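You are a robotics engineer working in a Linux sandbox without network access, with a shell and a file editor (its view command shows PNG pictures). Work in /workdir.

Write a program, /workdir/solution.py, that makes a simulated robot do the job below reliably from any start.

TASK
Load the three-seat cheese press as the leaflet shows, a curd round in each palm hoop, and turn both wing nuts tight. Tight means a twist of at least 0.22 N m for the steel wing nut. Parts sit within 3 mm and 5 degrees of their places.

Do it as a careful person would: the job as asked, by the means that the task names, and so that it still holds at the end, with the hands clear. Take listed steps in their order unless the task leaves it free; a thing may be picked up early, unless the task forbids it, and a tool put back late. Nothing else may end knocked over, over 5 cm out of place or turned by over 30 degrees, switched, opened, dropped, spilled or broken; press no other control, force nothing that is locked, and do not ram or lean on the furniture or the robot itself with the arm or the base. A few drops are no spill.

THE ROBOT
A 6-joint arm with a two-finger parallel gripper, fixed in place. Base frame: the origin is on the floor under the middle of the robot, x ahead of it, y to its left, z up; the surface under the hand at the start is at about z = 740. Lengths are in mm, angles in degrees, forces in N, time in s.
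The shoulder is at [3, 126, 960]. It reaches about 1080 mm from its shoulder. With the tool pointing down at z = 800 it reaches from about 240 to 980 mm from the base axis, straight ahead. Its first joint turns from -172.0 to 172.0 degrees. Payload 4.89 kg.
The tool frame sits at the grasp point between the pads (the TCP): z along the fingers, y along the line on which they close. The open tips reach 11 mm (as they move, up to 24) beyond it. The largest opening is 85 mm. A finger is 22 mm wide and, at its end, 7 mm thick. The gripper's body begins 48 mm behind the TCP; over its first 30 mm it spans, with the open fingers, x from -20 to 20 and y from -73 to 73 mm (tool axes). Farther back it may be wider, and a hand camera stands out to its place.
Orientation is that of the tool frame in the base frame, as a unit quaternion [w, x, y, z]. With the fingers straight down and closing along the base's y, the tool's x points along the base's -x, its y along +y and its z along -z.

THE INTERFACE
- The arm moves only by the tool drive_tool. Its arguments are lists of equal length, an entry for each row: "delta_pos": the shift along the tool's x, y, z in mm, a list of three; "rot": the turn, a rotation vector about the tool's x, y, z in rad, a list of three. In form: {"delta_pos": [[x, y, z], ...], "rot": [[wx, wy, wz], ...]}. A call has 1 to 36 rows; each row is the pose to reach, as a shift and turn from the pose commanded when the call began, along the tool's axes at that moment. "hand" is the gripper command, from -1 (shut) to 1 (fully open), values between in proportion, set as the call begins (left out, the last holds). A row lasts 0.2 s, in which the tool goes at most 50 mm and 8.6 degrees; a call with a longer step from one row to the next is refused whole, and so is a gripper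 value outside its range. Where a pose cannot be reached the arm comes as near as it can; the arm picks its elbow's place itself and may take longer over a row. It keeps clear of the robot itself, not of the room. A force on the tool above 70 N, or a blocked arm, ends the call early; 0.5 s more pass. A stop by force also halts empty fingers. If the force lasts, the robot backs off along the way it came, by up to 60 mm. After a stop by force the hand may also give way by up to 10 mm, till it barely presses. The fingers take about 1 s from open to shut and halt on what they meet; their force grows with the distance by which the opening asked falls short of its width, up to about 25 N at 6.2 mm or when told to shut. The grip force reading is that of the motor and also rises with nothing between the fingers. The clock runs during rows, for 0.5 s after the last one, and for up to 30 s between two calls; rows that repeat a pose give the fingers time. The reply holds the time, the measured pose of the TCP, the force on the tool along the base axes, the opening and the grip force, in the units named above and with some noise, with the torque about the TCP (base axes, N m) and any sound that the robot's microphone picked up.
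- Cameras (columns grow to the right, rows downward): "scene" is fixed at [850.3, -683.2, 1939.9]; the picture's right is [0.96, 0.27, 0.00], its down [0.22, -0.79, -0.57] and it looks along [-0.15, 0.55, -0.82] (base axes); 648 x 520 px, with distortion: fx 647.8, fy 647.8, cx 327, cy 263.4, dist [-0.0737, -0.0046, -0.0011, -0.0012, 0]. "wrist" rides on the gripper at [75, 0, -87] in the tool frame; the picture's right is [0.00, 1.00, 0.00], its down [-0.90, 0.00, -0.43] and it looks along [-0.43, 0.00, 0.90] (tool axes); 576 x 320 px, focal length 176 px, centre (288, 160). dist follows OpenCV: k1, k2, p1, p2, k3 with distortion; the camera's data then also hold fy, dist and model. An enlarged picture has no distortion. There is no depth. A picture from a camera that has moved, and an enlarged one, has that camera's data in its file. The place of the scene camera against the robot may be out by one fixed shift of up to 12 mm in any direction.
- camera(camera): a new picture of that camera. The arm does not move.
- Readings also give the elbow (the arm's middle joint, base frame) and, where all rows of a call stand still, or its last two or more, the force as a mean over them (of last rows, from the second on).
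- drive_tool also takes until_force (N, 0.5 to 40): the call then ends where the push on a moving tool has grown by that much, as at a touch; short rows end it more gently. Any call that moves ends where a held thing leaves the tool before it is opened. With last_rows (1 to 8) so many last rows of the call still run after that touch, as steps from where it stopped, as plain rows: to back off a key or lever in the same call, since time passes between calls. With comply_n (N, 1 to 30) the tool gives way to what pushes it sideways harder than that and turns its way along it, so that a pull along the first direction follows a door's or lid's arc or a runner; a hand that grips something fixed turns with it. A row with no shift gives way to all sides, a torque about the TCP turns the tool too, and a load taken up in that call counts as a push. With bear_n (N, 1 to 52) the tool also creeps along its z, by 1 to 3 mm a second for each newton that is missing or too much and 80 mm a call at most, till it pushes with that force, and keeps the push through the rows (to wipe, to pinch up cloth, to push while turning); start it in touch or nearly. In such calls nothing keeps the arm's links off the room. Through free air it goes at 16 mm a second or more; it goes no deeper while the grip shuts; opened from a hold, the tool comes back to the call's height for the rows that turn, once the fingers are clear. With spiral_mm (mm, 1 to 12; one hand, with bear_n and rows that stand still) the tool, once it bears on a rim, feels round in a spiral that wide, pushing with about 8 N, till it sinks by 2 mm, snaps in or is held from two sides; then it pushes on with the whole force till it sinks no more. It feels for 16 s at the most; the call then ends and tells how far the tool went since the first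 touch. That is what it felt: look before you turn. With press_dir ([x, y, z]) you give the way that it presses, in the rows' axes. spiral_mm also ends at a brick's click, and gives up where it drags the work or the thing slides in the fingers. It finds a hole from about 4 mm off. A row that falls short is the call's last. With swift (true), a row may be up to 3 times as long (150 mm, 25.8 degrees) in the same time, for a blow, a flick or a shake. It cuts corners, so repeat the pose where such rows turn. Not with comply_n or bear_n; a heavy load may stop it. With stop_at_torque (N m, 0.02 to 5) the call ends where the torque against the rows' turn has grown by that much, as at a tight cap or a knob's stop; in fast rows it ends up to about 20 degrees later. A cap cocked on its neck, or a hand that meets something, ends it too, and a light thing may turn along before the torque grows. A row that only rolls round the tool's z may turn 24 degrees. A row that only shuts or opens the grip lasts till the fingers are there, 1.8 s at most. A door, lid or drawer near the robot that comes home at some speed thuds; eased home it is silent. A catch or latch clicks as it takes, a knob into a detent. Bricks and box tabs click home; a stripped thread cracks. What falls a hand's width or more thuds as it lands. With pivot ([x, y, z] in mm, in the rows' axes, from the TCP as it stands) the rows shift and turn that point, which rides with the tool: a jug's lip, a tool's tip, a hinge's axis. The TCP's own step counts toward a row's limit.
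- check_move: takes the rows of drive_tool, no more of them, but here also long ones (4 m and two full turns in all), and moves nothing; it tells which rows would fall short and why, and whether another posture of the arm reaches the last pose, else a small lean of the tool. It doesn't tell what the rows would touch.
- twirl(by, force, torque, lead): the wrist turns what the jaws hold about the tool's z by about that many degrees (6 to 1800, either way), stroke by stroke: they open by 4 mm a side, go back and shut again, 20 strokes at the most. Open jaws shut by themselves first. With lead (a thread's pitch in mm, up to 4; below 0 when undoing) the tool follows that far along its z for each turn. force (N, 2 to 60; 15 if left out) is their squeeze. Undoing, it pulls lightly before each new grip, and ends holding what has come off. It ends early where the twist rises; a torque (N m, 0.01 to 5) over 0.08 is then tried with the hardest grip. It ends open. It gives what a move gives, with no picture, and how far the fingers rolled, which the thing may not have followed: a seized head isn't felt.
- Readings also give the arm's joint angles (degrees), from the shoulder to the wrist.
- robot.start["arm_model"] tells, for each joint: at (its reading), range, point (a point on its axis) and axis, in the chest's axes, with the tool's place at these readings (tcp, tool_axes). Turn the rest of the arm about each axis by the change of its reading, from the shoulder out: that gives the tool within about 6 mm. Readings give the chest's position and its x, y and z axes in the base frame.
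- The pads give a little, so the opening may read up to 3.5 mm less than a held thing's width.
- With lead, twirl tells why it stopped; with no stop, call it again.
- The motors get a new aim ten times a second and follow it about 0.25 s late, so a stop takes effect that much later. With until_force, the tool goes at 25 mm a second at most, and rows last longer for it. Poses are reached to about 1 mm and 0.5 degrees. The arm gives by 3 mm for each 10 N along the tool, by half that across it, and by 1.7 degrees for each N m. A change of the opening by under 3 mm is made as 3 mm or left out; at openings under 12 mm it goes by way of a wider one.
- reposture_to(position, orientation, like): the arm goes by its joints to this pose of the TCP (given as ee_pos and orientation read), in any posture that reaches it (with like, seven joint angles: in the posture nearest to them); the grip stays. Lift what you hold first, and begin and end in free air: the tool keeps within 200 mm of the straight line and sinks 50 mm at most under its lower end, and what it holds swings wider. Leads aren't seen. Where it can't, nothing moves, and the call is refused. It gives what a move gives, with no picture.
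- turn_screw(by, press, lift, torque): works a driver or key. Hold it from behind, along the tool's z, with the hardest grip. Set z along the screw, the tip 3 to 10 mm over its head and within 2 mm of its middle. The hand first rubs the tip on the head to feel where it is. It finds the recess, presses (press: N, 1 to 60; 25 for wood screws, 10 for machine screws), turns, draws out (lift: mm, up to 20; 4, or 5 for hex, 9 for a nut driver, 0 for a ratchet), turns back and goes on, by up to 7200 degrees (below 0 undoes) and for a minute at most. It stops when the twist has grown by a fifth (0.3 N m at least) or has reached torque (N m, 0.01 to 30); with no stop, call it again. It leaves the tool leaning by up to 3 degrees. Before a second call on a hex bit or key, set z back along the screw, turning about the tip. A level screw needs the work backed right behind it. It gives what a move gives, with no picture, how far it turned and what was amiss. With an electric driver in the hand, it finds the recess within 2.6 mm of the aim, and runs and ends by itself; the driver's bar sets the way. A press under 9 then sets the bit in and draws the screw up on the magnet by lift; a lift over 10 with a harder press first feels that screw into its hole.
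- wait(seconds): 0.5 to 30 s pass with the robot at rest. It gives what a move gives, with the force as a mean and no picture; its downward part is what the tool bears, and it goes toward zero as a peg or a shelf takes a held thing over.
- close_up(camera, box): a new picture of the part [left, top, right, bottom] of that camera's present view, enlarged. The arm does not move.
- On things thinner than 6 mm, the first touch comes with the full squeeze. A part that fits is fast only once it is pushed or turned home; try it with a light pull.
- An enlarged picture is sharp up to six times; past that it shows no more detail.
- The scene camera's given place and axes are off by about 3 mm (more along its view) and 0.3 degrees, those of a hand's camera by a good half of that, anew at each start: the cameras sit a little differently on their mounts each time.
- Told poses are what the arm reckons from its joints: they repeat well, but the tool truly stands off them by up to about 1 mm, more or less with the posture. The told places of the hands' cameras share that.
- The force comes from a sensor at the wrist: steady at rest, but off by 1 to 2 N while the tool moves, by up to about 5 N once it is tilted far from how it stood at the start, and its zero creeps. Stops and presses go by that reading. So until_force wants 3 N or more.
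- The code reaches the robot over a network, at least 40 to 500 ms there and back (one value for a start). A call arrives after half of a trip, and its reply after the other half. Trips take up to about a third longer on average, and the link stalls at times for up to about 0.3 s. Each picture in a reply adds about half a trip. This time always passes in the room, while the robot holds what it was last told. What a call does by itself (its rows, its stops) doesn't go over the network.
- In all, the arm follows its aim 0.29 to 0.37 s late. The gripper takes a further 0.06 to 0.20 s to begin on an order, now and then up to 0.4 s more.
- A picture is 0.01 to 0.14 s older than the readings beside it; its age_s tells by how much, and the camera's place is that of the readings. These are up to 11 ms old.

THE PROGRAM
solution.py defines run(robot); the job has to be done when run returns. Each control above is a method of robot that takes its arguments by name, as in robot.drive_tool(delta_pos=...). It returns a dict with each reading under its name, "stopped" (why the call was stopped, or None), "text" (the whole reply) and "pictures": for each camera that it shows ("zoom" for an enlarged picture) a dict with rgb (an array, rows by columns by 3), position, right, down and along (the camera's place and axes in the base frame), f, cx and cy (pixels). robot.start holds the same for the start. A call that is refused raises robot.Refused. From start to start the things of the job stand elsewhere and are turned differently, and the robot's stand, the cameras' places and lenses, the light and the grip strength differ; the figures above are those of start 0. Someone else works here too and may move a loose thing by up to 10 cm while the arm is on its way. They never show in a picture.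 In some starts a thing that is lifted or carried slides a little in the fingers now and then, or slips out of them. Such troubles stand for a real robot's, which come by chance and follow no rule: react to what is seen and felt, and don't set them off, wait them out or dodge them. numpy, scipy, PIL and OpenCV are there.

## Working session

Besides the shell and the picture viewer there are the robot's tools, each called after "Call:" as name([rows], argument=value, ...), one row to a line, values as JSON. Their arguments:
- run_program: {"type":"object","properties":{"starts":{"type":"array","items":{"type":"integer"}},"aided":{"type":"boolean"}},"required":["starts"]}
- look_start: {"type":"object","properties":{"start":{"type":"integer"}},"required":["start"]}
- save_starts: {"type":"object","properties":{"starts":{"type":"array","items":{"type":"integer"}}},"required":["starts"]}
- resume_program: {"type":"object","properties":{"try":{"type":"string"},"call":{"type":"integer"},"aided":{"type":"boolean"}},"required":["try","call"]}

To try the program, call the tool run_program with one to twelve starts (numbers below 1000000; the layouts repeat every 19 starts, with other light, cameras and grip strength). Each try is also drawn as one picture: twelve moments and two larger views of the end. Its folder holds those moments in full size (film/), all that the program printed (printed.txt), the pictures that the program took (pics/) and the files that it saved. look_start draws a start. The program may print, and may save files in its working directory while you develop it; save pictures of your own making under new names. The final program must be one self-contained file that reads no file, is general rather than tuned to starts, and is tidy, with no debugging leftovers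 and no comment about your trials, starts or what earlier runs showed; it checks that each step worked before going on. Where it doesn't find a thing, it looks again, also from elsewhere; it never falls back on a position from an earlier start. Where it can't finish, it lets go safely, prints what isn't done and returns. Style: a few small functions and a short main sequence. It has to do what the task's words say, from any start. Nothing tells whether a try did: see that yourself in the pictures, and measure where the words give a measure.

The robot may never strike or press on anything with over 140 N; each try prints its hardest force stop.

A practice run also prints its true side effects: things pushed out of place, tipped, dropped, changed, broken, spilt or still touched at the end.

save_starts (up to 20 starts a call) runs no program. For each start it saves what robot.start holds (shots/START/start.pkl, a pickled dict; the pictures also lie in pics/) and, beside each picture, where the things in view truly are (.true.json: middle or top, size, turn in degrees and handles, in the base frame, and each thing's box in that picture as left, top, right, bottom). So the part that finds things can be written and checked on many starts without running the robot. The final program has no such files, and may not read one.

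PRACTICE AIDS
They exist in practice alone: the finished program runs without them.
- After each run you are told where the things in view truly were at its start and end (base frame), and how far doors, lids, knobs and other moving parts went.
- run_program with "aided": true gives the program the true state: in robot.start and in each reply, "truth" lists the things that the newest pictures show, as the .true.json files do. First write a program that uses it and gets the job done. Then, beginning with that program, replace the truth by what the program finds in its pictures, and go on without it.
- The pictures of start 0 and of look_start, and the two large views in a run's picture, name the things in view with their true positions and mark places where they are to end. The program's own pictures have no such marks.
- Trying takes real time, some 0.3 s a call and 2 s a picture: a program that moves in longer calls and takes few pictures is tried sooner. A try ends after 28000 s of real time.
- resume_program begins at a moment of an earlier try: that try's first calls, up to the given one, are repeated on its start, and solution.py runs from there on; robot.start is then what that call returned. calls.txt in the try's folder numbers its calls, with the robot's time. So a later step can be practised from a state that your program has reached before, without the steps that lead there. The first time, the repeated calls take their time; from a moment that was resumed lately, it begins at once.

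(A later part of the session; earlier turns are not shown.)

```bash
cd /workdir && ls && wc -l src/* solution.py && cat src/g_job.py
```

```text
build.py
dev.py
dev2.py
ds.py
e1.py
e2.py
e3.py
e4.py
e5.py
e6.py
ed.py
geo1.py
geo2.py
geo3.py
geo4.py
lib0.py
lib1.py
mont.py
old
ortho.py
pics
runs
shots
show.py
solution.py
src
st1.py
start0
t1.py
t10.py
t11.py
t12.py
t13.py
t14.py
t15.py
t16.py
t17.py
t18.py
t19.py
t2.py
t3.py
t4.py
t5.py
t6.py
t7.py
t8.py
t9.py
tmp
tr.sh
x1.py
x2.py
    81 src/a_geom.py
   136 src/b_arm.py
   128 src/c_plan.py
   217 src/d_fit.py
   138 src/e_chart.py
    82 src/f_eye.py
   194 src/f_sight.py
   361 src/g_job.py
    26 src/t_log.py
  1363 solution.py
  2726 total

# ---------------------------------------------------------------- handling

# width in the fingers; heights of the tips and of their lowest corner; width and place along the axis when lying
Grip = namedtuple('Grip', 'width tips floor across spot')
GRIPS = {
    'hoop': Grip(59, 22, 2, 59, 32),
    'curd': Grip(50, 18, 13, 50, 25),
    'follower': Grip(26, 18, 16, 51, 17),
    'beam': Grip(32, 4, 2, 20, 10),
    'collar': Grip(26, 2.5, 1.5, 26, 17),
    'nut': Grip(4.5, 15, 15, 46, 19.5),
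}
# the part and its pose, as it is to be held; the tool's pose; the angle between their axes
Grasp = namedtuple('Grasp', 'part base pose width slant')


def grasps(part):
    """The ways to take a part."""
    grip, tilt = GRIPS[part.name], tilt_of(part.pose)
    bases = [part.pose if tilt > 5 else shift(*part.pose[:3, 3]) @ spin('z', heading(part.pose[:, 0]))]
    if part.lying and part.name in ('hoop', 'curd', 'collar'):
        bases.append(part.pose @ shift(z=part.kind.height) @ spin('x', 180))
    for base in bases:
        frame, (width, tips, floor) = base, grip[:3]
        if part.lying:
            spot = moved(base, (0, 0, grip.spot))
            frame = shift(*spot[:2], max(spot[2] - 13, part.points[:, 2].min() + 1.5)) @ spin('z', heading(base[:, 2]))
            width, tips, floor = grip.across, 0, 0
        elif not part.kind.half[0]:
            frame = base @ spin('z', heading(base[2]))
        for yaw in (0, 180) if part.kind.half[0] or 5 < tilt < 175 else range(0, 360, 15):
            for lean in (0, 10, -10, 20, -20, 32, -32, 45, -45):
                edge = 11 * lean / 45
                lift = max(tips, floor + (11 - abs(edge)) * abs(np.sin(np.radians(lean))))
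                pose = frame @ shift(z=lift) @ attitude(yaw, lean) @ shift(-edge, 0, -tip(width))
                yield Grasp(part, base, pose, width, tilt_of(inverse(base) @ pose @ DOWN))


class Hand:
    """Picks parts up, stands them upright and puts them down."""

    def __init__(self, bench):
        self.bench, self.arm, self.strength, self.tried = bench, bench.arm, 30.0, []

    def choose(self, parts):
        """The grasp with the most room and the least slant, and the opening to come with."""
        arm, options = self.arm, []
        for part in parts:
            ways = [way for way in grasps(part) if arm.works_at(way.pose)]
            costs = [(7 + way.slant / 20 + max(way.slant - 45, 0) / 4) * (way.slant > 3) + abs(arm.posture(way.pose)[5]) / 120 +
                     np.linalg.norm(turn_between(arm.pose, way.pose)) / 4 + apart(way.pose, arm.pose) / 300 +
                     sum(3 for pose in self.tried if np.abs((pose - way.pose)[:3] * (20, 20, 20, 1)).max() < 5) for way in ways]
            for play in (16, 8) if ways else ():
                rooms = self.bench.room([way.pose for way in ways], ways[0].width + play, part)
                options += [(min(room, play / 2 + 2) + 3 * min(room, 0) - cost, room, way, way.width + play)
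                            for room, cost, way in zip(rooms, costs, ways)]
        if not options:
            raise Trouble(f'a {parts[0].name} is out of reach')
        merit, room, way, opening = max(options, key=lambda option: option[0])
        say('  grasp', way.part.name, np.round(way.pose[:3, 3]), 'merit', round(merit, 1), 'room', round(room), 'slant', round(way.slant), 'roll', round(arm.posture(way.pose)[5]), 'opening', opening)  #dbg
        return way, opening

    def sight(self, name):
        """Goes over a loose part and looks at it, searching for it if it has gone. Returns the part."""
        for _ in range(6):
            way, opening = self.choose([part for part in self.bench.named(name) if not part.loaded])
            was = way.part.middle
            self.bench.hover(was, heading(way.pose[:, 1]) - 90, opening=opening)
            if not self.bench.look(way.part, 24):
                self.bench.search(way.part)
            elif apart(was, way.part.middle) < 15:
                return way.part
        raise Trouble(f'a {name} is not to be found')

    def take(self, way, opening):
        """Comes down round a part, feeling for anything in the way, and grips it."""
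        arm, part = self.arm, way.part
        top = part.points[:, 2].max() - moved(way.pose, hand_points(opening)[0])[:, 2].min() + way.pose[2, 3]
        self.bench.travel(at_height(way.pose, max(top + 14, way.pose[2, 3] + 45)), opening, max(arm.pose[2, 3], top + 14))
        self.tried.append(way.pose)
        if arm.lower(way.pose, [top, way.pose[2, 3]]) and arm.pose[2, 3] > way.pose[2, 3] + 2:
            raise Mishap(f'the fingers met something beside a {part.name}')
        if part.name == 'curd':
            for squeeze in (45, 58):
                arm.grip(54)
                arm.grip(48.7 - squeeze / self.strength)
                if arm.reply['grip_force'] > 2:
                    break
        else:
            arm.grip(0)
            self.strength = arm.reply['grip_force']
        if abs(arm.opening - way.width) > 4 or arm.reply['grip_force'] < 0.7:
            raise Mishap(f'the fingers missed a {part.name}')
        hold = inverse(arm.pose) @ way.base
        hold[1, 3] = 0
        arm.held = part, hold if way.slant > 3 else shift(*hold[:3, 3]) @ DOWN

    def fetch(self, name):
        """Ends with a part of this kind square in the fingers."""
        for _ in range(4):
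            way, opening = self.choose([self.sight(name)])
            self.take(way, opening)
            if way.slant <= 3:
                return
            self.set_aside()
        raise Mishap(f'a {name} does not stand upright')

    def release(self):
        self.arm.let_go()
        self.arm.grip(min(self.arm.opening + 16, 85))

    def resting(self):
        """The tool's pose that lays the held part over the origin: upright, or at the least tilt that it keeps."""
        part, hold = self.arm.held
        lean = np.degrees(np.arctan2(-hold[0, 2], -hold[2, 2]))
        if abs(lean) > 80:
            lean -= np.sign(lean) * min((tilt for tilt in part.kind.tilts if tilt >= abs(lean) - 45), default=0)
        pose = attitude(0, np.clip(lean, -45, 45))
        held, fingers = Part(part.name, pose @ hold), moved(pose, hand_points(self.arm.opening)[0])
        return shift(*-held.middle[:2, 3], -min(held.points[:, 2].min(), fingers[:, 2].min() - 1)) @ pose

    def set_aside(self):
        """Puts the held part down in the open, where it is easy to take again."""
        arm, bench, (part, hold), rest = self.arm, self.bench, self.arm.held, self.resting()
        again = min(grasps(Part(part.name, rest @ hold)), key=lambda way: way.slant).pose
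        spots = box(*(np.arange(-360, 361, 30),) * 2, (0,)) + at_height(arm.pose @ hold, TABLE)[:3, 3]
        clear = np.min([other.gap(spots) for other in bench.beside(part)] + [bench.chart.read(bench.chart.bare, spots) - 45], 0)
        merits = np.minimum(clear, 65) - np.linalg.norm(spots - arm.pose[:3, 3], axis=1) / 15
        options = []
        for k in np.argsort(-merits):
            frames = [shift(*spots[k]) @ spin('z', yaw) for yaw in range(0, 360, 30)]
            frames = [frame for frame in frames if arm.works_at(frame @ rest, 15) and arm.works_at(frame @ again, 25)]
            if frames:
                rooms = np.minimum(*(bench.room([frame @ pose for frame in frames], arm.opening + 16, part) for pose in (rest, again)))
                options += [(merits[k] + 5 * min(room, 15) - np.linalg.norm(turn_between(arm.pose, frame @ rest)) * 4, frame @ rest)
                            for frame, room in zip(frames, rooms)]
            if len(options) > 150:
                break
        if not options:
            raise Trouble(f'there is no free place for a {part.name}')
        merit, pose = max(options, key=lambda option: option[0])
        say('  aside', np.round((pose @ hold)[:3, 3]), 'tilt', round(tilt_of(pose @ hold)), 'merit', round(merit))  #dbg
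        bench.travel(raised(pose, 20))
        arm.lower(raised(pose, -4), [pose[2, 3]])
        self.release()
        arm.rise()

    def recover(self):
        """Ends with the hand empty and raised."""
        for _ in range(3):
            try:
                if self.arm.held:
                    self.set_aside()
                else:
                    self.release()
                    self.arm.rise()
                return
            except Mishap as mishap:
                say('  again', mishap)  #dbg
        raise Trouble('the hand does not come free')


# ---------------------------------------------------------------- the job

# place along the bed; heights of a part's base where it enters, where it is let go and where it ends; what is under it
Slot = namedtuple('Slot', 'name along rim release rest under')
SLOTS = [*(Slot('hoop', seat, 28, 21, 21, 'seat') for seat in SEATS),
         *(Slot('curd', seat, 65, 49, 21, 'hoop') for seat in SEATS),
         *(Slot('follower', seat, 65, 51, 51, 'hoop') for seat in SEATS),
         Slot('beam', 0, STUD_TOP, 87, 87, 'follower'),
         *(Slot('collar', stud, STUD_TOP, 107, 107, 'stud') for stud in STUDS),
         *(Slot('nut', stud, STUD_TOP, 126.4, 125.5, 'collar') for stud in STUDS)]
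PITCH, SEATED, WOUND = 1.25, 119.5, 170.0    # the thread's pitch; a tight nut's height; the wrist's range
SNUG, TIGHT = 0.12, 0.45                     # N m


class Press:
    """Loads the press and tightens it."""

    def __init__(self, bench):
        self.bench, self.arm, self.hand, self.filled = bench, bench.arm, Hand(bench), {}

    def place(self, slot, height):
        return self.bench.bed.pose @ shift(slot.along, 0, height)

    def goal(self, slot, turn):
        return self.place(slot, slot.release) @ spin('z', turn) @ inverse(self.arm.held[1])

    def go_beside(self, slot):
        """Carries the held part to the side of the bed, next to its slot. Returns the turn it has there."""
        arm, bench, (part, hold) = self.arm, self.bench, self.arm.held
        turns, options = (0, 180), []
        if slot.name == 'nut':
            turns = [WOUND - 22 - arm.posture(self.goal(slot, 0))[5]]
        for turn in turns:
            goal = self.goal(slot, turn)
            for side in (-100, 100):
                gate = shift(*bench.bed.pose[:2, 1] * side, max(slot.rim + 12, 58) - slot.release) @ goal
                if arm.reaches(goal) and arm.reaches(gate):
                    lack = max(10 - min(bench.room([goal], arm.opening + 16, part)[0], bench.room([gate], arm.opening, part, hold)[0]), 0)
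                    cost, route = bench.plan(gate)
                    options.append((cost + 3 * lack ** 2 + len(route) / 4, turn, gate))
        if not options:
            raise Trouble('the bed is out of reach')
        _, turn, gate = min(options, key=lambda option: option[0])
        bench.travel(gate)
        return turn

    def approach(self, slot):
        """Brings the held part next to its slot and looks at both. Returns the turn it is to have."""
        turn = self.go_beside(slot)
        height = next((other.rest for other in SLOTS if other.name == slot.under), 0)
        if not self.bench.shows(Part(slot.under, self.place(slot, height))):
            self.bench.find_bed()
            turn = self.go_beside(slot)
        self.bench.look_in_hand()
        return turn

    def insert(self, slot, turn):
        """Lowers the held part into its slot, feeling for the way in if it stops short."""
        arm, limit = self.arm, max((slot.rim - slot.release) / 3, 2.3)
        for _ in range(3):
            goal = self.goal(slot, turn)
            over = raised(goal, max(slot.rim + 12, 58) - slot.release)
            arm.drive(arm.line(arm.pose, over, 25) + [over])
            arm.lower(raised(goal, -3 * (slot.name != 'curd')), [goal[2, 3], goal[2, 3] + slot.rim - slot.release])
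            if arm.pose[2, 3] - goal[2, 3] > limit and slot.name != 'curd':
                arm.drive([arm.pose] * 3, bear_n=6, spiral_mm=4)
            say('  placed', slot.name, 'high', round(arm.pose[2, 3] - goal[2, 3], 1))  #dbg
            if arm.pose[2, 3] - goal[2, 3] < limit + 5 * (slot.name == 'nut'):
                return
            arm.rise()
            self.bench.look_at_bed(0)
            self.bench.look_in_hand()
        raise Mishap(f'a {slot.name} does not go into its place')

    def confirm(self, slot, part):
        """Tells whether the part is seen to sit in its slot, and if so counts it as loaded."""
        if apart(part.pose, self.place(slot, 0)) > 30:
            return False
        local = inverse(self.bench.bed.pose) @ part.pose
        if not self.bench.look_at_bed(0):
            self.bench.find_bed()
            self.bench.hover(self.place(slot, 0), heading(self.bench.bed.pose[:, 0]))
        pose = self.place(slot, slot.rest)
        part.loaded = self.bench.seated(slot.name, pose) is not None
        part.pose = pose if part.loaded else self.bench.bed.pose @ local
        return part.loaded

    def load(self, slot):
        """Fills a slot, starting afresh after a mishap."""
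        arm = self.arm
        for _ in range(8):
            try:
                self.hand.fetch(slot.name)
                self.insert(slot, self.approach(slot))
                if slot.name == 'nut':
                    arm.roll(arm.posture(arm.pose)[5] + WOUND, 15, bear_n=3, stop_at_torque=SNUG)
                self.hand.release()
                arm.rise()
            except Mishap as mishap:
                print('Trying again:', mishap)
                say('  MISHAP', mishap)  #dbg
                self.hand.recover()
            for part in self.bench.named(slot.name):
                if not part.loaded and self.confirm(slot, part):
                    self.filled[slot] = part
                    return
        raise Trouble(f'a {slot.name} is not in its place')

    def seize(self, nut):
        """Takes a nut on its stud by the boss, with the wings between the fingers and the wrist wound back."""
        arm, bench, reach = self.arm, self.bench, shift(z=4 + tip(17)) @ DOWN
        over = raised(nut.pose @ reach, 40)
        bench.travel(over @ spin('z', arm.posture(over)[5] - np.clip(arm.posture(arm.pose)[5], -WOUND, WOUND)), 34, over[2, 3])
        seen = bench.seated('nut', nut.pose)
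        if seen is None:
            raise Mishap('a nut is not seen on its stud')
        nut.pose, aligned = seen, arm.posture(seen @ reach)[5]
        roll = min(WOUND, WOUND + 22 - (WOUND + 22 - aligned) % 180)
        arm.roll(arm.posture(arm.pose)[5] - roll)
        pose = seen @ reach @ spin('z', aligned - roll)
        if arm.lower(pose, [pose[2, 3] + 21, pose[2, 3]]) and arm.pose[2, 3] > pose[2, 3] + 2:
            raise Mishap('the fingers met the top of a nut')
        arm.grip(0)
        if abs(arm.opening - 17) > 4:
            raise Mishap('the fingers missed a nut')

    def run_down(self, height):
        """Turns the hand as far as the wrist goes, slowly near the seat; tells whether the nut came snug."""
        near = height < SEATED + 1.5
        return self.arm.roll(self.arm.posture(self.arm.pose)[5] + WOUND, 5 if near else 15, stop_at_torque=SNUG) and near

    def twist(self, _):
        """Turns the hand in small steps, reading the twist at rest; tells whether the nut came tight."""
        arm, zero = self.arm, self.arm.reply['wrist_torque'][2]
        while arm.posture(arm.pose)[5] > 3 - WOUND:
            arm.drive([arm.pose @ spin('z', 2.5)] * 2)
            if arm.reply['wrist_torque'][2] - zero > TIGHT:
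                say('  twists', zero, arm.reply['wrist_torque'][2])  #dbg
                return True
        return False

    def stroke(self, slot, turn):
        """Takes a nut, turns it and lets it go. Returns what the turn tells, or False after a mishap."""
        arm, nut = self.arm, self.filled[slot]
        try:
            self.seize(nut)
            start = arm.posture(arm.pose)[5]
            done = turn(nut.pose[2, 3] - TABLE)
            turned = start - arm.posture(arm.pose)[5]
            nut.pose = at_height(nut.pose, max(nut.pose[2, 3] - PITCH * turned / 360, TABLE + SEATED))
            say('  stroke turned', round(turned), 'done', done, 'height', round(nut.pose[2, 3] - TABLE, 1))  #dbg
            self.hand.release()
            arm.go(raised(arm.pose, 40))
            return done
        except Mishap as mishap:
            print('Trying again:', mishap)
            say('  MISHAP', mishap)  #dbg
            self.hand.recover()
            self.bench.find_bed()
            self.bench.hover(nut.pose, heading(self.bench.bed.pose[:, 0]))
            if self.bench.seated('nut', nut.pose) is None:
                self.filled.pop(slot).loaded = False
                self.load(slot)
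            return False

    def tighten(self, slots):
        """Runs the nuts down by turns, so that the beam stays level, then tightens them, the later one first."""
        snug = []
        for _ in range(30):
            slot = max((slot for slot in slots if slot not in snug), key=lambda slot: self.filled[slot].pose[2, 3])
            if self.stroke(slot, self.run_down):
                snug.insert(0, slot)
            if len(snug) == len(slots):
                break
        else:
            raise Trouble('a nut does not run down its stud')
        for slot in snug:
            if not any(self.stroke(slot, self.twist) for _ in range(5)):
                raise Trouble('a nut does not come tight')


def run(robot):
    np.set_printoptions(suppress=True)  #dbg
    bench = Bench(Arm(robot))
    press = Press(bench)
    try:
        bench.survey()
        for slot in SLOTS:
            press.load(slot)
        press.tighten(SLOTS[-2:])
        bench.arm.rise()
        print('The press is loaded and both nuts are tight.')
    except (Trouble, Mishap) as trouble:
        print(f'Stopped: {trouble}. Not done:', *(f'{slot.name},' for slot in SLOTS if slot not in press.filled), 'tightening')
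        with suppress(Trouble):
            press.hand.recover()
    finally:  #dbg
        dump()  #dbg
```

```bash
cd /workdir && cat src/a_geom.py src/b_arm.py
```

```text
"""Loads the three-seat cheese press and tightens its wing nuts. Units: mm, degrees, N."""
from collections import namedtuple
from contextlib import suppress
from dataclasses import dataclass

import cv2
import numpy as np
from scipy import ndimage
from scipy.spatial.transform import Rotation

TABLE = 740.0
CRUISE = TABLE + 205
SEATS = (-80.0, 0.0, 80.0)
STUDS = (-130.0, 130.0)
STUD_TOP = 129.3
UP = np.array([0.0, 0.0, 1.0])


class Mishap(Exception):
    """Something went amiss; the step is worth another try."""


class Trouble(Exception):
    """A step that could not be brought off."""


# ---------------------------------------------------------------- poses (4 x 4 matrices)

def shift(x=0.0, y=0.0, z=0.0):
    pose = np.eye(4)
    pose[:3, 3] = x, y, z
    return pose


def spin(axis, degrees):
    pose = np.eye(4)
    pose[:3, :3] = Rotation.from_euler(axis, degrees, degrees=True).as_matrix()
    return pose


def moved(pose, points):
    return np.asarray(points, float) @ pose[:3, :3].T + pose[:3, 3]


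def turn_between(a, b):
    return Rotation.from_matrix(a[:3, :3].T @ b[:3, :3]).as_rotvec()


def heading(vector):
    return np.degrees(np.arctan2(vector[1], vector[0]))


def tilt_of(pose):
    return np.degrees(np.arccos(np.clip(pose[2, 2], -1, 1)))


def apart(a, b):
    return np.hypot(*(a[:2, 3] - b[:2, 3]))


def raised(pose, by):
    return shift(z=by) @ pose


def at_height(pose, z):
    return raised(pose, z - pose[2, 3])


DOWN = spin('y', 180)
inverse = np.linalg.inv


def attitude(yaw, lean=0.0):
    """Fingers down with the camera behind as seen along yaw; a lean swings the tips forward."""
    return spin('z', yaw) @ spin('y', -lean) @ DOWN


def tip(opening):
    """How far the fingertips reach beyond the TCP."""
    return np.sqrt(57.15 ** 2 - (opening / 2 - 4.9) ** 2) - 32.0


# ---------------------------------------------------------------- the arm

class Arm:
    """Straight moves, long moves and the gripper, in the base frame."""
    SIDE, WRIST, OFFSET = 133.7, 242.0, 100.0

    def __init__(self, robot):
        self.robot = robot
        self.hub = np.add(robot.start['chest position'], robot.start['arm_model']['point'][0])
        self.held = None
        self.note(robot.start)

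    def note(self, reply):
        self.reply = reply
        self.pose = shift(*reply['ee_pos'])
        self.pose[:3, :3] = Rotation.from_quat(np.roll(reply['orientation'], -1)).as_matrix()
        self.opening = reply['grip_width']
        return reply

    def bearing(self, pose):
        return heading(pose[:2, 3] - self.hub[:2])

    def posture(self, pose):
        """A pose as swing, wrist radius, TCP height, pitch, roll and turn of the last joint."""
        wrist = pose[:3, 3] - self.WRIST * pose[:3, 2] - self.hub
        out = np.sqrt(max(wrist[0] ** 2 + wrist[1] ** 2 - self.SIDE ** 2, 1.0))
        swing = (heading(wrist) - heading((out, self.SIDE)) + 180) % 360 - 180
        hand = Rotation.from_matrix((spin('z', -swing) @ pose @ DOWN)[:3, :3])
        return np.r_[swing, out, pose[2, 3], hand.as_euler('YXZ', degrees=True)]

    def pose_of(self, posture):
        swing, out, z, *hand = posture
        pose = shift(*self.hub) @ spin('z', swing) @ shift(out, self.SIDE) @ spin('YXZ', hand) @ DOWN
        return at_height(pose @ shift(z=self.WRIST), z)

    def reaches(self, pose, spare=0.0):
        swing, out, z, pitch, _, roll = self.posture(pose)
        rise = z - self.WRIST * pose[2, 2] - self.hub[2] + self.OFFSET * np.sin(np.radians(pitch))
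        span = np.hypot(out - self.OFFSET * np.cos(np.radians(pitch)), rise)
        return 185 + spare < span < 806 - spare and out > 200 and abs(swing) < 160 and abs(roll) < 171

    def works_at(self, pose, spare=0.0):
        """Tells whether the arm reaches a pose and can come to it from above."""
        return self.reaches(pose, spare) and self.reaches(at_height(pose, CRUISE), spare)

    def links(self, pose):
        """Points under the end of the forearm and the link that joins it to the wrist."""
        swing, _, _, pitch = self.posture(pose)[:4]
        wrist = shift(*moved(pose, (0, 0, -self.WRIST))) @ spin('z', swing)
        joint = wrist @ shift(*moved(spin('y', pitch), (-self.OFFSET, 0, 0)))
        return moved(joint, np.vstack([box((-40, 0, 40), np.arange(-185, 61, 35), (-48,)), box((-80, -120), (-165, -130, -95), (-35,))]))

    def let_go(self):
        """Notes that the held part has left the fingers here."""
        if self.held:
            part, hold = self.held
            part.pose, self.held = self.pose @ hold, None

    def drive(self, poses, **options):
        """Runs through the poses; tells whether a stop that was asked for came."""
        feeling = options.keys() - {'hand'}
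        for first in range(0, len(poses), 36):
            rows, opening = poses[first:first + 36], self.opening
            try:
                stop = self.note(self.robot.drive_tool(
                    delta_pos=[(inverse(self.pose) @ row)[:3, 3].tolist() for row in rows],
                    rot=[turn_between(self.pose, row).tolist() for row in rows], **options))['stopped']
            except self.robot.Refused as refusal:
                raise Mishap(f'a move was refused: {refusal}') from None
            trace('drive', self, rows[-1], options)  #dbg
            if stop and 'left the tool' in stop:
                self.note(self.robot.wait(seconds=1))
                if abs(self.opening - opening) > 2.5 or self.reply['grip_force'] < 0.7:
                    self.let_go()
                raise Mishap('a part has slipped')
            if stop and (not feeling or 'blocked' in stop or 'limit' in stop):
                raise Mishap(stop)
            if stop:
                return True
            if not feeling and np.linalg.norm((self.pose - rows[-1])[:3, 3]) > 8:
                raise Mishap('the arm fell short')
        return False

    @staticmethod
    def line(start, end, step=45.0, turn=8.0):
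        way, rotation = end[:3, 3] - start[:3, 3], turn_between(start, end)
        count = int(max(np.linalg.norm(way) / step, np.degrees(np.linalg.norm(rotation)) / turn)) + 1
        poses = [shift(*(way * k / count)) @ start for k in range(1, count + 1)]
        for k, pose in enumerate(poses, 1):
            pose[:3, :3] = start[:3, :3] @ Rotation.from_rotvec(rotation * k / count).as_matrix()
        return poses

    def go(self, pose, step=40.0):
        self.drive(self.line(self.pose, pose, step))

    def route(self, pose, height, reach=560):
        """Poses at a height from over the hand to over a pose; on the way the wrist draws in to a reach."""
        stations = [self.posture(at_height(end, height)) for end in (self.pose, self.pose, pose, pose)]
        for station in stations[1:3]:
            station[1] = np.clip(station[1], 300, reach)
        poses = [at_height(self.pose, height)]
        for a, b in zip(stations, stations[1:]):
            count = int(np.abs((b - a) / (1.2, 15, 15, 2, 2, 3)).max() + 0.9)
            poses += [self.pose_of(a + (b - a) * k / count) for k in range(1, count + 1)]
        return poses + [at_height(pose, height)]

    def follow(self, route, pose, step=42.0, opening=0):
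        """Rises to a route, follows it and sinks to a pose, without cutting those two corners."""
        rows = self.line(self.pose, route[0], step) + route[:1]
        for here, ahead in zip(route, route[1:]):
            if len(self.line(rows[-1], ahead, step, 7.5)) > 1:
                rows += self.line(rows[-1], here, step)
        rows += self.line(rows[-1], route[-1], step) + self.line(route[-1], route[-1]) + self.line(route[-1], pose, step)
        self.drive(rows, **({'hand': opening / 42.5 - 1} if opening else {}))

    def roll(self, by, step=22.0, **options):
        """Turns the hand about its own axis, clockwise from above; tells whether a stop came."""
        angles = np.linspace(0, by, int(abs(by) / step) + 2)[1:]
        return self.drive([self.pose @ spin('z', angle) for angle in angles], **options)

    def rise(self):
        self.go(at_height(self.pose, max(CRUISE, self.pose[2, 3])))

    def grip(self, opening):
        self.note(self.robot.drive_tool(delta_pos=[[0, 0, 0]] * 2, rot=[[0, 0, 0]] * 2, hand=opening / 42.5 - 1))
        trace('grip', self, self.pose, opening)  #dbg

    def lower(self, pose, slow_at, force=4.0):
        """Sinks to a pose, creeping near the given heights; tells whether something was touched."""
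        heights = [self.pose[2, 3]]
        while heights[-1] > pose[2, 3]:
            near = min(abs(heights[-1] - 1 - z) for z in slow_at)
            heights.append(max(heights[-1] - np.clip(near / 2, 1.2, 5.0), pose[2, 3]))
        rows = [at_height(pose, z) for z in heights]
        return self.drive(self.line(self.pose, rows[0]) + rows[1:], until_force=force)
```

```bash
cd /workdir && cat src/c_plan.py src/f_eye.py
```

```text
# ---------------------------------------------------------------- the parts

def ring(radius, z, x=0.0):
    angles = np.arange(40) * np.pi / 20
    return np.column_stack([x + radius * np.cos(angles), radius * np.sin(angles), np.full(40, z)])


def box(xs, ys, zs):
    return np.stack(np.meshgrid(xs, ys, zs), -1).reshape(-1, 3).astype(float)


def drum(radius, low, high, bevel):
    return np.vstack([ring(radius - bevel, low), ring(radius, low + bevel),
                      ring(radius, high - bevel), ring(radius - bevel, high)])


def plank(x, y, high, bevel):
    return np.vstack([box((bevel - x, x - bevel), (bevel - y, y - bevel), (0, high)),
                      box((-x, x), (-y, y), (bevel, high - bevel))])


WING = np.array([(x, y, z) for x, z in ((10.4, 1.4), (22, 13), (23, 20.7), (19, 25), (13, 23), (6.6, 13))
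                 for y in (-2.1, 2.1)])
PETALS = [moved(spin('z', turn), [(2, 0, 21), (11.6, -3.2, 21), (23, 0, 21), (11.6, 3.2, 21)]) for turn in range(0, 360, 60)]
SOLIDS = {
    'bed': [plank(152, 55, 28, 1)],
    'seat': [ring(32.5, 28)],
    'stud': [drum(4, 107, STUD_TOP, 0.5)],
    'beam': [plank(150, 16, 20, 0.4)],
    'board': [plank(105, 40, 10, 0.5)],
    'follower': [drum(25.5, 0, 14, 1), drum(12.5, 13, 36, 1)],
    'hoop': [drum(29.6, 0, 43.6, 1.5)],
    'curd': [drum(25, 0, 29.8, 3.6)],
    'collar': [drum(12.9, 0, 11.5, 1.1)],
    'nut': [np.vstack([ring(10, 0), ring(7.5, 13)]), WING, WING * (-1, 1, 1)],
}
MARKS = {
    'bed': [moved(shift(seat), petal) for seat in SEATS for petal in PETALS],
    'seat': PETALS,
    'hoop': [ring(27.5, 43.2)],
    'beam': [ring(5.5, 19, stud) for stud in STUDS],
    'follower': [ring(12.2, 35.6)],
    'collar': [ring(5.9, 11.8), ring(12.6, 11)],
    'nut': [ring(4.1, 13), ring(7.5, 13)],
}

# count; half sizes and rounding of the footprint; height; colour against the table; tilts in which it can rest
Kind = namedtuple('Kind', 'count half round height tint tilts')
KINDS = {
    'bed': Kind(1, (152, 55), 0, 28, (0.40, -0.35), (0,)),
    'seat': Kind(0, (0, 0), 32.5, 28, (0.40, -0.35), (0,)),
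    'stud': Kind(0, (0, 0), 4, STUD_TOP, (0.13, -0.10), (0,)),
    'beam': Kind(1, (150, 16), 0, 20, (0.43, -0.19), (0,)),
    'board': Kind(1, (105, 40), 0, 10, (0.14, -0.13), (0,)),
    'follower': Kind(3, (0, 0), 25.5, 36, (0.33, -0.37), (0, 20, 90, 120, 180)),
    'hoop': Kind(3, (0, 0), 29.5, 44, (0.23, -0.35), (0, 20, 90)),
    'curd': Kind(3, (0, 0), 25, 30, (0.16, -0.18), (0, 20, 90)),
    'collar': Kind(2, (0, 0), 13, 12, (0.32, -0.53), (0, 25, 90)),
    'nut': Kind(2, (13, 0), 10, 25, (0.13, -0.10), (103, 0)),
}


def rests(name, tilts, levels=(0,), yaws=None):
    """The poses in which a part can rest at these levels, with its middle over the origin."""
    poses = []
    for tilt in tilts:
        pose = spin('x', tilt) @ shift(z=-KINDS[name].height / 2)
        pose = raised(pose, TABLE - moved(pose, np.vstack(SOLIDS[name]))[:, 2].min())
        turns = range(0, 360, 45 if tilt < 45 else 15) if tilt % 180 else range(0, 180, 10) if KINDS[name].half[0] else (0,)
        poses += [raised(spin('z', yaw) @ pose, level) for level in levels for yaw in (turns if yaws is None else yaws)]
    return poses


@dataclass(eq=False)
class Part:
    """A thing and its pose: origin in the middle of its base, z along its axis."""
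    name: str
    pose: np.ndarray
    loaded: bool = False

    @property
    def kind(self):
        return KINDS[self.name]

    @property
    def lying(self):
        return tilt_of(self.pose) > 45

    @property
    def middle(self):
        return self.pose @ shift(z=self.kind.height / 2)

    @property
    def points(self):
        return moved(self.pose, np.vstack(SOLIDS[self.name]))

    @property
    def shell(self):
        """Points that leave no wide gaps round the part's lower edge."""
        x, y = self.kind.half
        return moved(self.pose, box(np.linspace(-x, x, 21), (-y, y), (0,))) if y else self.points[::3]

    def overlaps(self, other):
        return self.name == other.name and np.linalg.norm((self.middle - other.middle)[:3, 3]) < 20

    def gap(self, points):
        """Distance of points from the upright prism that holds the part."""
        middle = self.middle
        local = moved(inverse(shift(*middle[:3, 3]) @ spin('z', heading(middle[:, 0]))), points)
        beside = np.linalg.norm(np.maximum(np.abs(local[..., :2]) - self.kind.half, 0), axis=-1) - self.kind.round
        gap = np.maximum(beside, points[..., 2] - self.points[:, 2].max())
        if self.name == 'bed':
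            stud = np.hypot(np.abs(local[..., 0]) - STUDS[1], local[..., 1]) - 10
            gap = np.minimum(gap, np.maximum(stud, points[..., 2] - TABLE - STUD_TOP))
        return gap


def hand_points(opening):
    """Points on the outside of the fingers, and of the hand behind them, in the tool frame."""
    end, pad = tip(opening), opening / 2
    fingers = [(x, side * (pad + y), end - back) for x in (-11, 0, 11) for side in (-1, 1)
               for y, back in ((0, 0), (7, 0), (9, 18), (22, 37))]
    body = [(x, y, z) for x, z in ((-20, -48), (20, -48), (-25, -80), (25, -80)) for y in np.linspace(-1, 1, 9) * (63 + opening / 8)]
    body += [(x, y, z) for x in (-67, -45, 60, 80, 97) for y in (-20, 0, 20) for z in (-82, -120)]
    body += [(r * np.cos(a), r * np.sin(a), z) for r, z in ((42, -95), (45, -160), (62, -215), (62, -290))
             for a in np.arange(12) * np.pi / 6]
    return np.array(fingers), np.array(body)

# ---------------------------------------------------------------- looking

def table_points(picture, joints=()):
    """Points of the blue table top that a picture shows, leaving out the robot's blue joint caps."""
    camera, centre = camera_pose(picture), (picture['cx'], picture['cy'])
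    light = np.log(cv2.blur(picture['rgb'].astype(np.float32), (5, 5)) + 10)
    blue = light[..., 2] - light[..., 0]
    mask = np.uint8(blue > max(0.4 * np.percentile(blue, 90), 0.1))
    for joint in joints:
        joint = moved(inverse(camera), joint)
        scale = picture['f'] / max(joint[2], 200)
        cv2.circle(mask, np.int32(centre + scale * joint[:2]), int(200 * scale), 0, -1)
    labels, _ = ndimage.label(cv2.morphologyEx(mask, cv2.MORPH_OPEN, np.ones((7, 7))))
    pixels = np.argwhere(labels == np.bincount(labels[labels > 0], minlength=2)[1:].argmax() + 1)[:, ::-1]
    rays = np.column_stack([(pixels - centre) / picture['f'], np.ones(len(pixels))]) @ camera[:3, :3].T
    return np.float32(camera[:2, 3] + rays[:, :2] * (TABLE - camera[2, 3]) / np.minimum(rays[:, 2:], -0.2))


class Eye:
    """The wrist camera, and the places from which it overlooks the table."""

    def __init__(self, arm):
        start = arm.robot.start
        self.arm, self.lens = arm, start['pictures']['wrist']
        self.mount, self.error, self.ground = inverse(arm.pose) @ camera_pose(self.lens), np.eye(4), None
        joints = np.add(start['chest position'], start['arm_model']['point'])
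        self.table = cv2.convexHull(np.vstack([table_points(start['pictures']['scene'], joints), table_points(self.lens)]))

    def inside(self, pose):
        """How far a pose is inside the table's outline."""
        return cv2.pointPolygonTest(self.table, pose[:2, 3].tolist(), True)

    def picture(self, window):
        reply = self.arm.robot.close_up(camera='wrist', box=[int(round(edge)) for edge in window])
        keep(self, reply)  #dbg
        return reply['pictures']['zoom']

    def zoom(self, points, margin):
        """A view of the points with a margin round them."""
        local = moved(inverse(self.arm.pose @ self.mount @ self.error), points)
        scale = self.lens['f'] / np.maximum(local[:, 2:], 20)
        pixels, size = local[:, :2] * scale + (self.lens['cx'], self.lens['cy']), np.array(self.lens['rgb'].shape[1::-1])
        low = np.clip((pixels - margin * scale).min(0), 0, size * 5 / 6)
        high = np.clip((pixels + margin * scale).max(0), low + size / 12, size)
        return View(self.picture([*low, *high]), self)

    def stations(self):
        """High poses well inside the table's outline, and so clear of the walls, by their bearing."""
        for swing in range(-140, 141, 2):
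            spots = [shift(*self.arm.hub[:2], TABLE + 410) @ spin('z', swing) @ shift(out) for out in (570, 510, 630, 450, 690)]
            for spot in [spot for spot in spots if self.inside(spot) > 115][:1]:
                yield swing, spot @ attitude(-90, -8) @ shift(-40)

    def sweep(self, spacing=20):
        """Views of the whole table; each may show more of it, and so open up further stations."""
        views, now = {}, self.arm.bearing(self.arm.pose)
        while True:
            gaps = [(min((abs(swing - done) for done in views), default=spacing), swing, pose) for swing, pose in self.stations()]
            options = [(abs(gap - spacing) / 4 + abs(swing - now) / 10, swing, pose) for gap, swing, pose in gaps if gap > spacing / 2]
            if not options:
                break
            _, now, pose = min(options)
            self.arm.follow(self.arm.route(pose, pose[2, 3], 700), pose, opening=85)
            TAG[0] = 'survey'  #dbg
            picture = self.picture([140, 0, 500, 185])
            self.table = cv2.convexHull(np.vstack([self.table[:, 0], table_points(picture)]))
            views[now] = View(picture, self)
        if not views:
            raise Trouble('the table is not to be seen')
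        return list(views.values())

    def align(self, bed):
        """Takes the camera's mounting error, and the bed's pose, from views all round the bed."""
        views = []
        for turn in (-150, -60, 30, 120):
            pose = at_height(shift(*bed.pose[:2, 3]), CRUISE) @ attitude(self.arm.bearing(bed.pose) + turn) @ shift(-20)
            self.arm.follow(self.arm.route(pose, CRUISE if views else self.arm.pose[2, 3], 900 if views else 600), pose)
            TAG[0] = 'calib'  #dbg
            views.append(self.zoom(bed.points, 15))
        bed.pose = calibrate(self, views, bed.pose)
```

```bash
cd /workdir && cat src/f_sight.py src/t_log.py && cat tr.sh show.py
```

```text
class Bench:
    """Finds the parts, keeps track of them, and moves the hand between them."""

    def __init__(self, arm):
        self.arm, self.eye, self.parts, self.doubts = arm, Eye(arm), [], []

    def named(self, name):
        return [part for part in self.parts if part.name == name]

    def beside(self, part):
        return [other for other in self.parts if other is not part]

    @property
    def bed(self):
        return self.named('bed')[0]

    def survey(self):
        """Finds the parts and the tall things round them; with parts missing, looks again from other places."""
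        views = []
        for spacing in (20, 13, 9):
            views += self.eye.sweep(spacing)
            if not self.named('bed') and self.find(Chart(views), 'bed', 1):
                self.eye.align(self.bed)
            self.chart = Chart(views)
            for name, kind in KINDS.items():
                if self.named('bed') and len(self.named(name)) < kind.count:
                    self.find(self.chart, name, kind.count - len(self.named(name)), usual=spacing == 20)
            missing = [name for name, kind in KINDS.items() if len(self.named(name)) < kind.count and name != 'board']
            if not missing:
                self.chart.mark_bounds(self.parts)
                return
        raise Trouble('not to be found: ' + ', '.join(missing))

    def find(self, chart, name, count, usual=True, least=0.33):
        """Adds up to so many further parts of a kind; tells whether there was one."""
        tilts = KINDS[name].tilts[:1 if usual else None]
        tries = [(spot, rests(name, tilts, yaws=yaw + np.arange(-3, 4, 1.5) if KINDS[name].half[1] else None), 14)
                 for spot, yaw in chart.peaks(name, self.parts)]
        supports = [part for part in self.parts if part.kind.half[1] and not KINDS[name].half[1]]
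        for support in self.named('board') * (name == 'curd') if usual else supports:
            tiles = box(*(np.arange(-200, 201, 50),) * 2, (0,)) + support.middle[:3, 3]
            poses = rests(name, tilts, (support.points[:, 2].max() - TABLE,)) + rests(name, (20,))
            tries += [(spot, poses, 25) for spot in tiles[support.gap(tiles) < 35] if chart.facing(spot)]
        coarse = []
        for spot, poses, reach in tries:
            results = match(chart.facing(spot), name, [shift(*spot[:2]) @ pose for pose in poses], reach)
            coarse += [(score, pose, spot) for score, pose in ranked(name, results, self.parts)[:1]]
        fine = [recognise(chart.facing(spot), name, [pose], 2, self.parts)
                for _, pose, spot in sorted(coarse, key=lambda result: -result[0])[:count + 4]]
        fine = [(score * 0.75 ** sum(Part(name, pose).overlaps(doubt) for doubt in self.doubts), pose) for score, pose in fine]
        known = len(self.parts)
        for score, pose in ranked(name, fine):
            part = Part(name, pose)
            if score > least and len(self.parts) < known + count and not any(map(part.overlaps, self.named(name))):
                say('  found', name, round(score, 2), np.round(pose[:3, 3], 1), round(tilt_of(pose)))  #dbg
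                self.parts.append(part)
        return len(self.parts) > known

    def search(self, part):
        """Looks for a part that is not where it was: round that place first, then all over the table."""
        say('  search', part.name, np.round(part.pose[:3, 3]))  #dbg
        views = []
        for turn in (-45, 45):
            self.hover(part.middle, self.arm.bearing(part.pose) + turn, TABLE + 270, 85)
            TAG[0] = 'search ' + part.name  #dbg
            views.append(self.eye.zoom(part.points, 150))
        self.parts.remove(part)
        if not (self.find(Chart(views), part.name, 1, False, 0.45) or
                any(self.find(Chart(self.eye.sweep(spacing)), part.name, 1, False) for spacing in (18, 11))):
            raise Trouble(f'a {part.name} is lost')
        self.doubts.append(part)

    def look(self, part, reach):
        """Refines a loose part's pose from where the hand is; tells whether it is there."""
        TAG[0] = 'far ' + part.name  #dbg
        view, middle, others = self.eye.zoom(part.points, reach + 10), part.middle, self.beside(part)
        levels = [0] + [other.points[:, 2].max() - TABLE for other in others
                        if other.kind.half[1] and other.gap(at_height(middle, TABLE)[:3, 3]) < reach]
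        yaws = heading(middle[:, 0]) + np.arange(-6, 7, 2) if part.kind.half[1] else None
        poses = [shift(*middle[:2, 3]) @ pose for pose in rests(part.name, part.kind.tilts, levels, yaws)]
        score, pose = recognise([view], part.name, poses + [part.pose], reach, others)
        say('  look', part.name, round(score, 2), np.round(pose[:3, 3], 1), 'tilt', round(tilt_of(pose)), 'moved', round(apart(pose, part.pose), 1), truth_error(Part(part.name, pose)))  #dbg
        there = score > 0.4 and not any(Part(part.name, pose).overlaps(other) for other in others if other.name == part.name)
        if there:
            part.pose = pose
        return there

    def shows(self, part):
        """Tells whether a part is seen where it is thought to be."""
        TAG[0] = 'under ' + part.name  #dbg
        score, _ = match([self.eye.zoom(part.points, 12)], part.name, [part.pose], 2.4, 1.2)[0]
        say('  shows', part.name, round(score, 2))  #dbg
        return score > 0.38

    def look_at_bed(self, reach):
        """Refines the bed's pose from high up, and moves what is loaded along with it; tells whether it is there."""
        bed, loaded = self.bed, [part for part in self.parts if part.loaded]
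        TAG[0] = 'over bed'  #dbg
        view, pose = self.eye.zoom(bed.points, reach + 12), bed.pose
        for part in ([] if reach else loaded) + ([Part(self.arm.held[0].name, self.arm.pose @ self.arm.held[1])] if self.arm.held else []):
            view.hide(part.points)
        if reach:
            _, pose = ranked('bed', match([view], 'bed', [pose @ spin('z', turn) for turn in np.arange(-30, 31, 1.5)], reach, 3))[0]
        pose = fit([view], 'bed', pose, (4, 4, 0, 0, 0, 2), (7, 5, 3), marks=False)
        score, pose = match([view], 'bed', [fit([view], 'bed', pose, (2, 2, 0, 0, 0, 1), (2, 1.2))], 0)[0]
        say('  bed', round(score, 2), np.round((inverse(bed.pose) @ pose)[:2, 3], 1), round(heading((inverse(bed.pose) @ pose)[:, 0]), 2), truth_error(Part('bed', pose)))  #dbg
        if score > 0.42:
            change = pose @ inverse(bed.pose)
            for part in loaded + [bed]:
                part.pose = change @ part.pose
        return score > 0.42

    def find_bed(self):
        """Goes high over the bed and takes its pose afresh."""
        self.arm.rise()
        for turn in (90, 0):
            across = heading(self.bed.pose[:, 0]) + turn
            across += 180 * (np.cos(np.radians(across - self.arm.bearing(self.bed.pose))) < 0)
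            self.hover(self.bed.pose, across, TABLE + 280)
            if self.look_at_bed(0) or self.look_at_bed(120):
                return
        raise Trouble('the bed is not to be seen')

    def look_in_hand(self):
        """Corrects the held part's place in the fingers, where they leave enough of it in view."""
        part, hold = self.arm.held
        if part.kind.half[0]:
            return
        TAG[0] = 'held ' + part.name  #dbg
        view = self.eye.zoom(Part(part.name, self.arm.pose @ hold).points, 10)
        poses = [fit([view], part.name, self.arm.pose @ shift(z=slid) @ hold, (2, 0.5, 3, 0.5, 1.5, 0), axes=self.arm.pose) for slid in (0, 5)]
        score, pose = max(match([view], part.name, poses, 0, 1.2), key=lambda result: result[0])
        slid = (inverse(self.arm.pose) @ Part(part.name, pose).middle - Part(part.name, hold).middle)[:3, 3]
        say('  held', part.name, round(score, 2), np.round(slid, 1), round(tilt_of(pose), 1), truth_error(Part(part.name, pose)))  #dbg
        if score < 0.3:
            raise Mishap(f'the {part.name} is not in the fingers as it was')
        self.arm.held = part, shift(slid[0], 0, slid[2]) @ hold

    def seated(self, name, pose):
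        """The pose of a part that is seen to sit at its place, or None."""
        TAG[0] = 'done ' + name  #dbg
        view = self.eye.zoom(Part(name, pose).points, 12)
        if name == 'curd':
            share = view.sample(view.tint(name), view.project(moved(pose, np.vstack([ring(6, 30), ring(14, 30)])))).mean()
            say('  seated curd', round(share, 2), truth_error(Part(name, pose)))  #dbg
            return pose if share > 0.5 else None
        turns = range(0, 180, 6) if name == 'nut' else (0,)
        _, seen = ranked(name, match([view], name, [pose @ spin('z', turn) for turn in turns], 2.4, 1.2))[0]
        score, seen = match([view], name, [fit([view], name, seen, (2, 2, 0, 0, 0, 10 * (name == 'nut')), (2, 1.2))], 0, 1.2)[0]
        free = fit([view], name, seen, (2, 2, 3, 3, 3, 3))  #dbg
        say('  seated', name, round(score, 2), np.round((seen - pose)[:2, 3], 1), round(heading((inverse(pose) @ seen)[:, 0]), 1), 'free', np.round((free - pose)[:3, 3], 1), round(tilt_of(free), 1), truth_error(Part(name, seen)))  #dbg
        return seen if score > 0.38 and apart(seen, pose) < 4 else None

    def room(self, poses, opening, target=None, hold=None):
        """For each pose, the least distance from the hand, and the target if held, to anything else."""
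        fingers, body = hand_points(opening)
        load = [] if hold is None else [Part(target.name, hold).shell]
        points = np.array([moved(pose, np.vstack([body, fingers, *load])) for pose in poses])
        links = np.array([self.arm.links(pose) for pose in poses])
        gaps = [part.gap(points[:, :len(body)] if part is target else points) for part in self.parts]
        gaps += [self.chart.gap(points), points[:, :len(body), 2] - TABLE + 5]
        gaps += [part.gap(links) for part in self.parts] + [np.maximum(self.chart.gap(links), links[..., 2] - TABLE - 190)]
        return np.min([gap.min(1) for gap in gaps], 0)

    def plan(self, pose, opening=0, height=CRUISE):
        """The cost and the route with the most room; a load is carried no higher than it has to be."""
        arm, (part, hold) = self.arm, self.arm.held or (None, None)
        heights = [height]
        if part and height <= CRUISE:
            hang = max(end[2, 3] - Part(part.name, end @ hold).points[:, 2].min() for end in (arm.pose, pose))
            heights = [TABLE + hang + over for over in (30, 58, 100, 155)]
        options = []
        for level, height in enumerate(heights):
            for detour, reach in enumerate((900, 680, 560, 450)):
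                route = arm.route(pose, height, reach)
                lack = np.maximum(14 - self.room(route[::2], max(arm.opening, opening), part, hold), 0)
                options.append((lack @ lack + 1e4 * (not all(map(arm.reaches, route[::4]))) + 8 * level + detour, route))
                if not lack.any():
                    break
        return min(options, key=lambda option: option[0])

    def travel(self, pose, opening=0, height=CRUISE):
        cost, route = self.plan(pose, opening, height)
        say('  travel cost', round(cost), 'height', round(route[0][2, 3] - TABLE))  #dbg
        self.arm.follow(route, pose, 34 if self.arm.held else 42, opening)

    def hover(self, pose, yaw, height=CRUISE, opening=0):
        """Brings the hand over a pose, drawn back as far as its reach and the tall things demand."""
        outward = self.arm.bearing(pose)
        options = [shift(*pose[:2, 3], height) @ spin('z', outward) @ shift(-back) @ attitude(turn)
                   for back in (0, 40, -40, 80, 120, 160) for turn in (yaw - outward, 0)]
        merits = np.minimum(self.room(options, opening or self.arm.opening), 15) + 1e3 * np.array([*map(self.arm.reaches, options)])
        self.travel(options[np.argmax(merits)], opening, height)

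import pickle, builtins
TRACE=open('trace.txt','w')
def say(*a):
    builtins.print(*a,file=TRACE,flush=True)
LOG = []
TAG=['survey']
def trace(tag, arm, goal, options):
    r=arm.reply
    extra={k:v for k,v in r.items() if k not in ('stopped','text','time_s','ee_pos','orientation','wrist_force','wrist_torque','grip_width','grip_force','joint angles','elbow','chest position','chest axes','truth','pictures','mean force','arm_model') and not k.startswith(('joints allow','stopped in'))}
    e=(arm.pose-goal)[:3,3]
    say(f"    t={r['time_s']} p={r['ee_pos']} e={np.round(e,1).tolist()} F={r['wrist_force']} T={r['wrist_torque']} w={r['grip_width']} gf={r['grip_force']} q6={r['joint angles'][6]} {options or ''} {(r['stopped'] or '')[:70]} {str(extra or '')[:150]}")
def keep(eye, reply):
    pic=reply['pictures']['zoom']
    p={k:v for k,v in pic.items() if k!='rgb'}; p['png']=cv2.imencode('.png',pic['rgb'][:,:,::-1])[1]
    LOG.append(dict(tag=TAG[0],pic=p,pose=eye.arm.pose.copy(),opening=eye.arm.opening,truth=reply.get('truth'),time=eye.arm.reply['time_s'],table=eye.table,error=eye.error))
    say('    pic',len(LOG)-1,TAG[0])
def dump():
    pickle.dump(LOG,open('log.pkl','wb'))
def truth_error(part):
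    T=[t for t in (LOG[-1]['truth'] or []) if part.name in t['name']] if LOG else []
    if not T: return ''
    m=part.middle[:3,3].copy()
    if part.name=='bed': m[2]=805
    t=min(T,key=lambda t:np.linalg.norm(t['centre']-m))
    return f"ERR {np.round(m-t['centre'],1)} ttilt {t['tilt']} dyaw {round((heading(part.pose[:,0])-t['yaw']+90)%180-90) if part.kind.half[0] else ''}"
#!/bin/bash
# usage: tr.sh run [from-pattern]  -> condensed trace
grep -v "^    " runs/$1/trace.txt | grep -v "travel\|found" | sed -n "/${2:-.}/,\$p" | sed -e 's/ttilt/tt/; s/  */ /g; s/\[ /[/g' | cut -c1-125
import sys; from ds import *; from mont import mont
L=load('runs/'+sys.argv[1]); ims=[]
for a in sys.argv[2:]:
    e=L[int(a)]; im=rgb(e)[:,:,::-1].copy(); cv2.putText(im,f"{a} {e['tag']}",(4,16),0,0.6,(0,255,255),2); ims.append(im)
mont(ims,'tmp/m.png',3 if len(ims)<10 else 4,1.0 if len(ims)<7 else 0.75)
```

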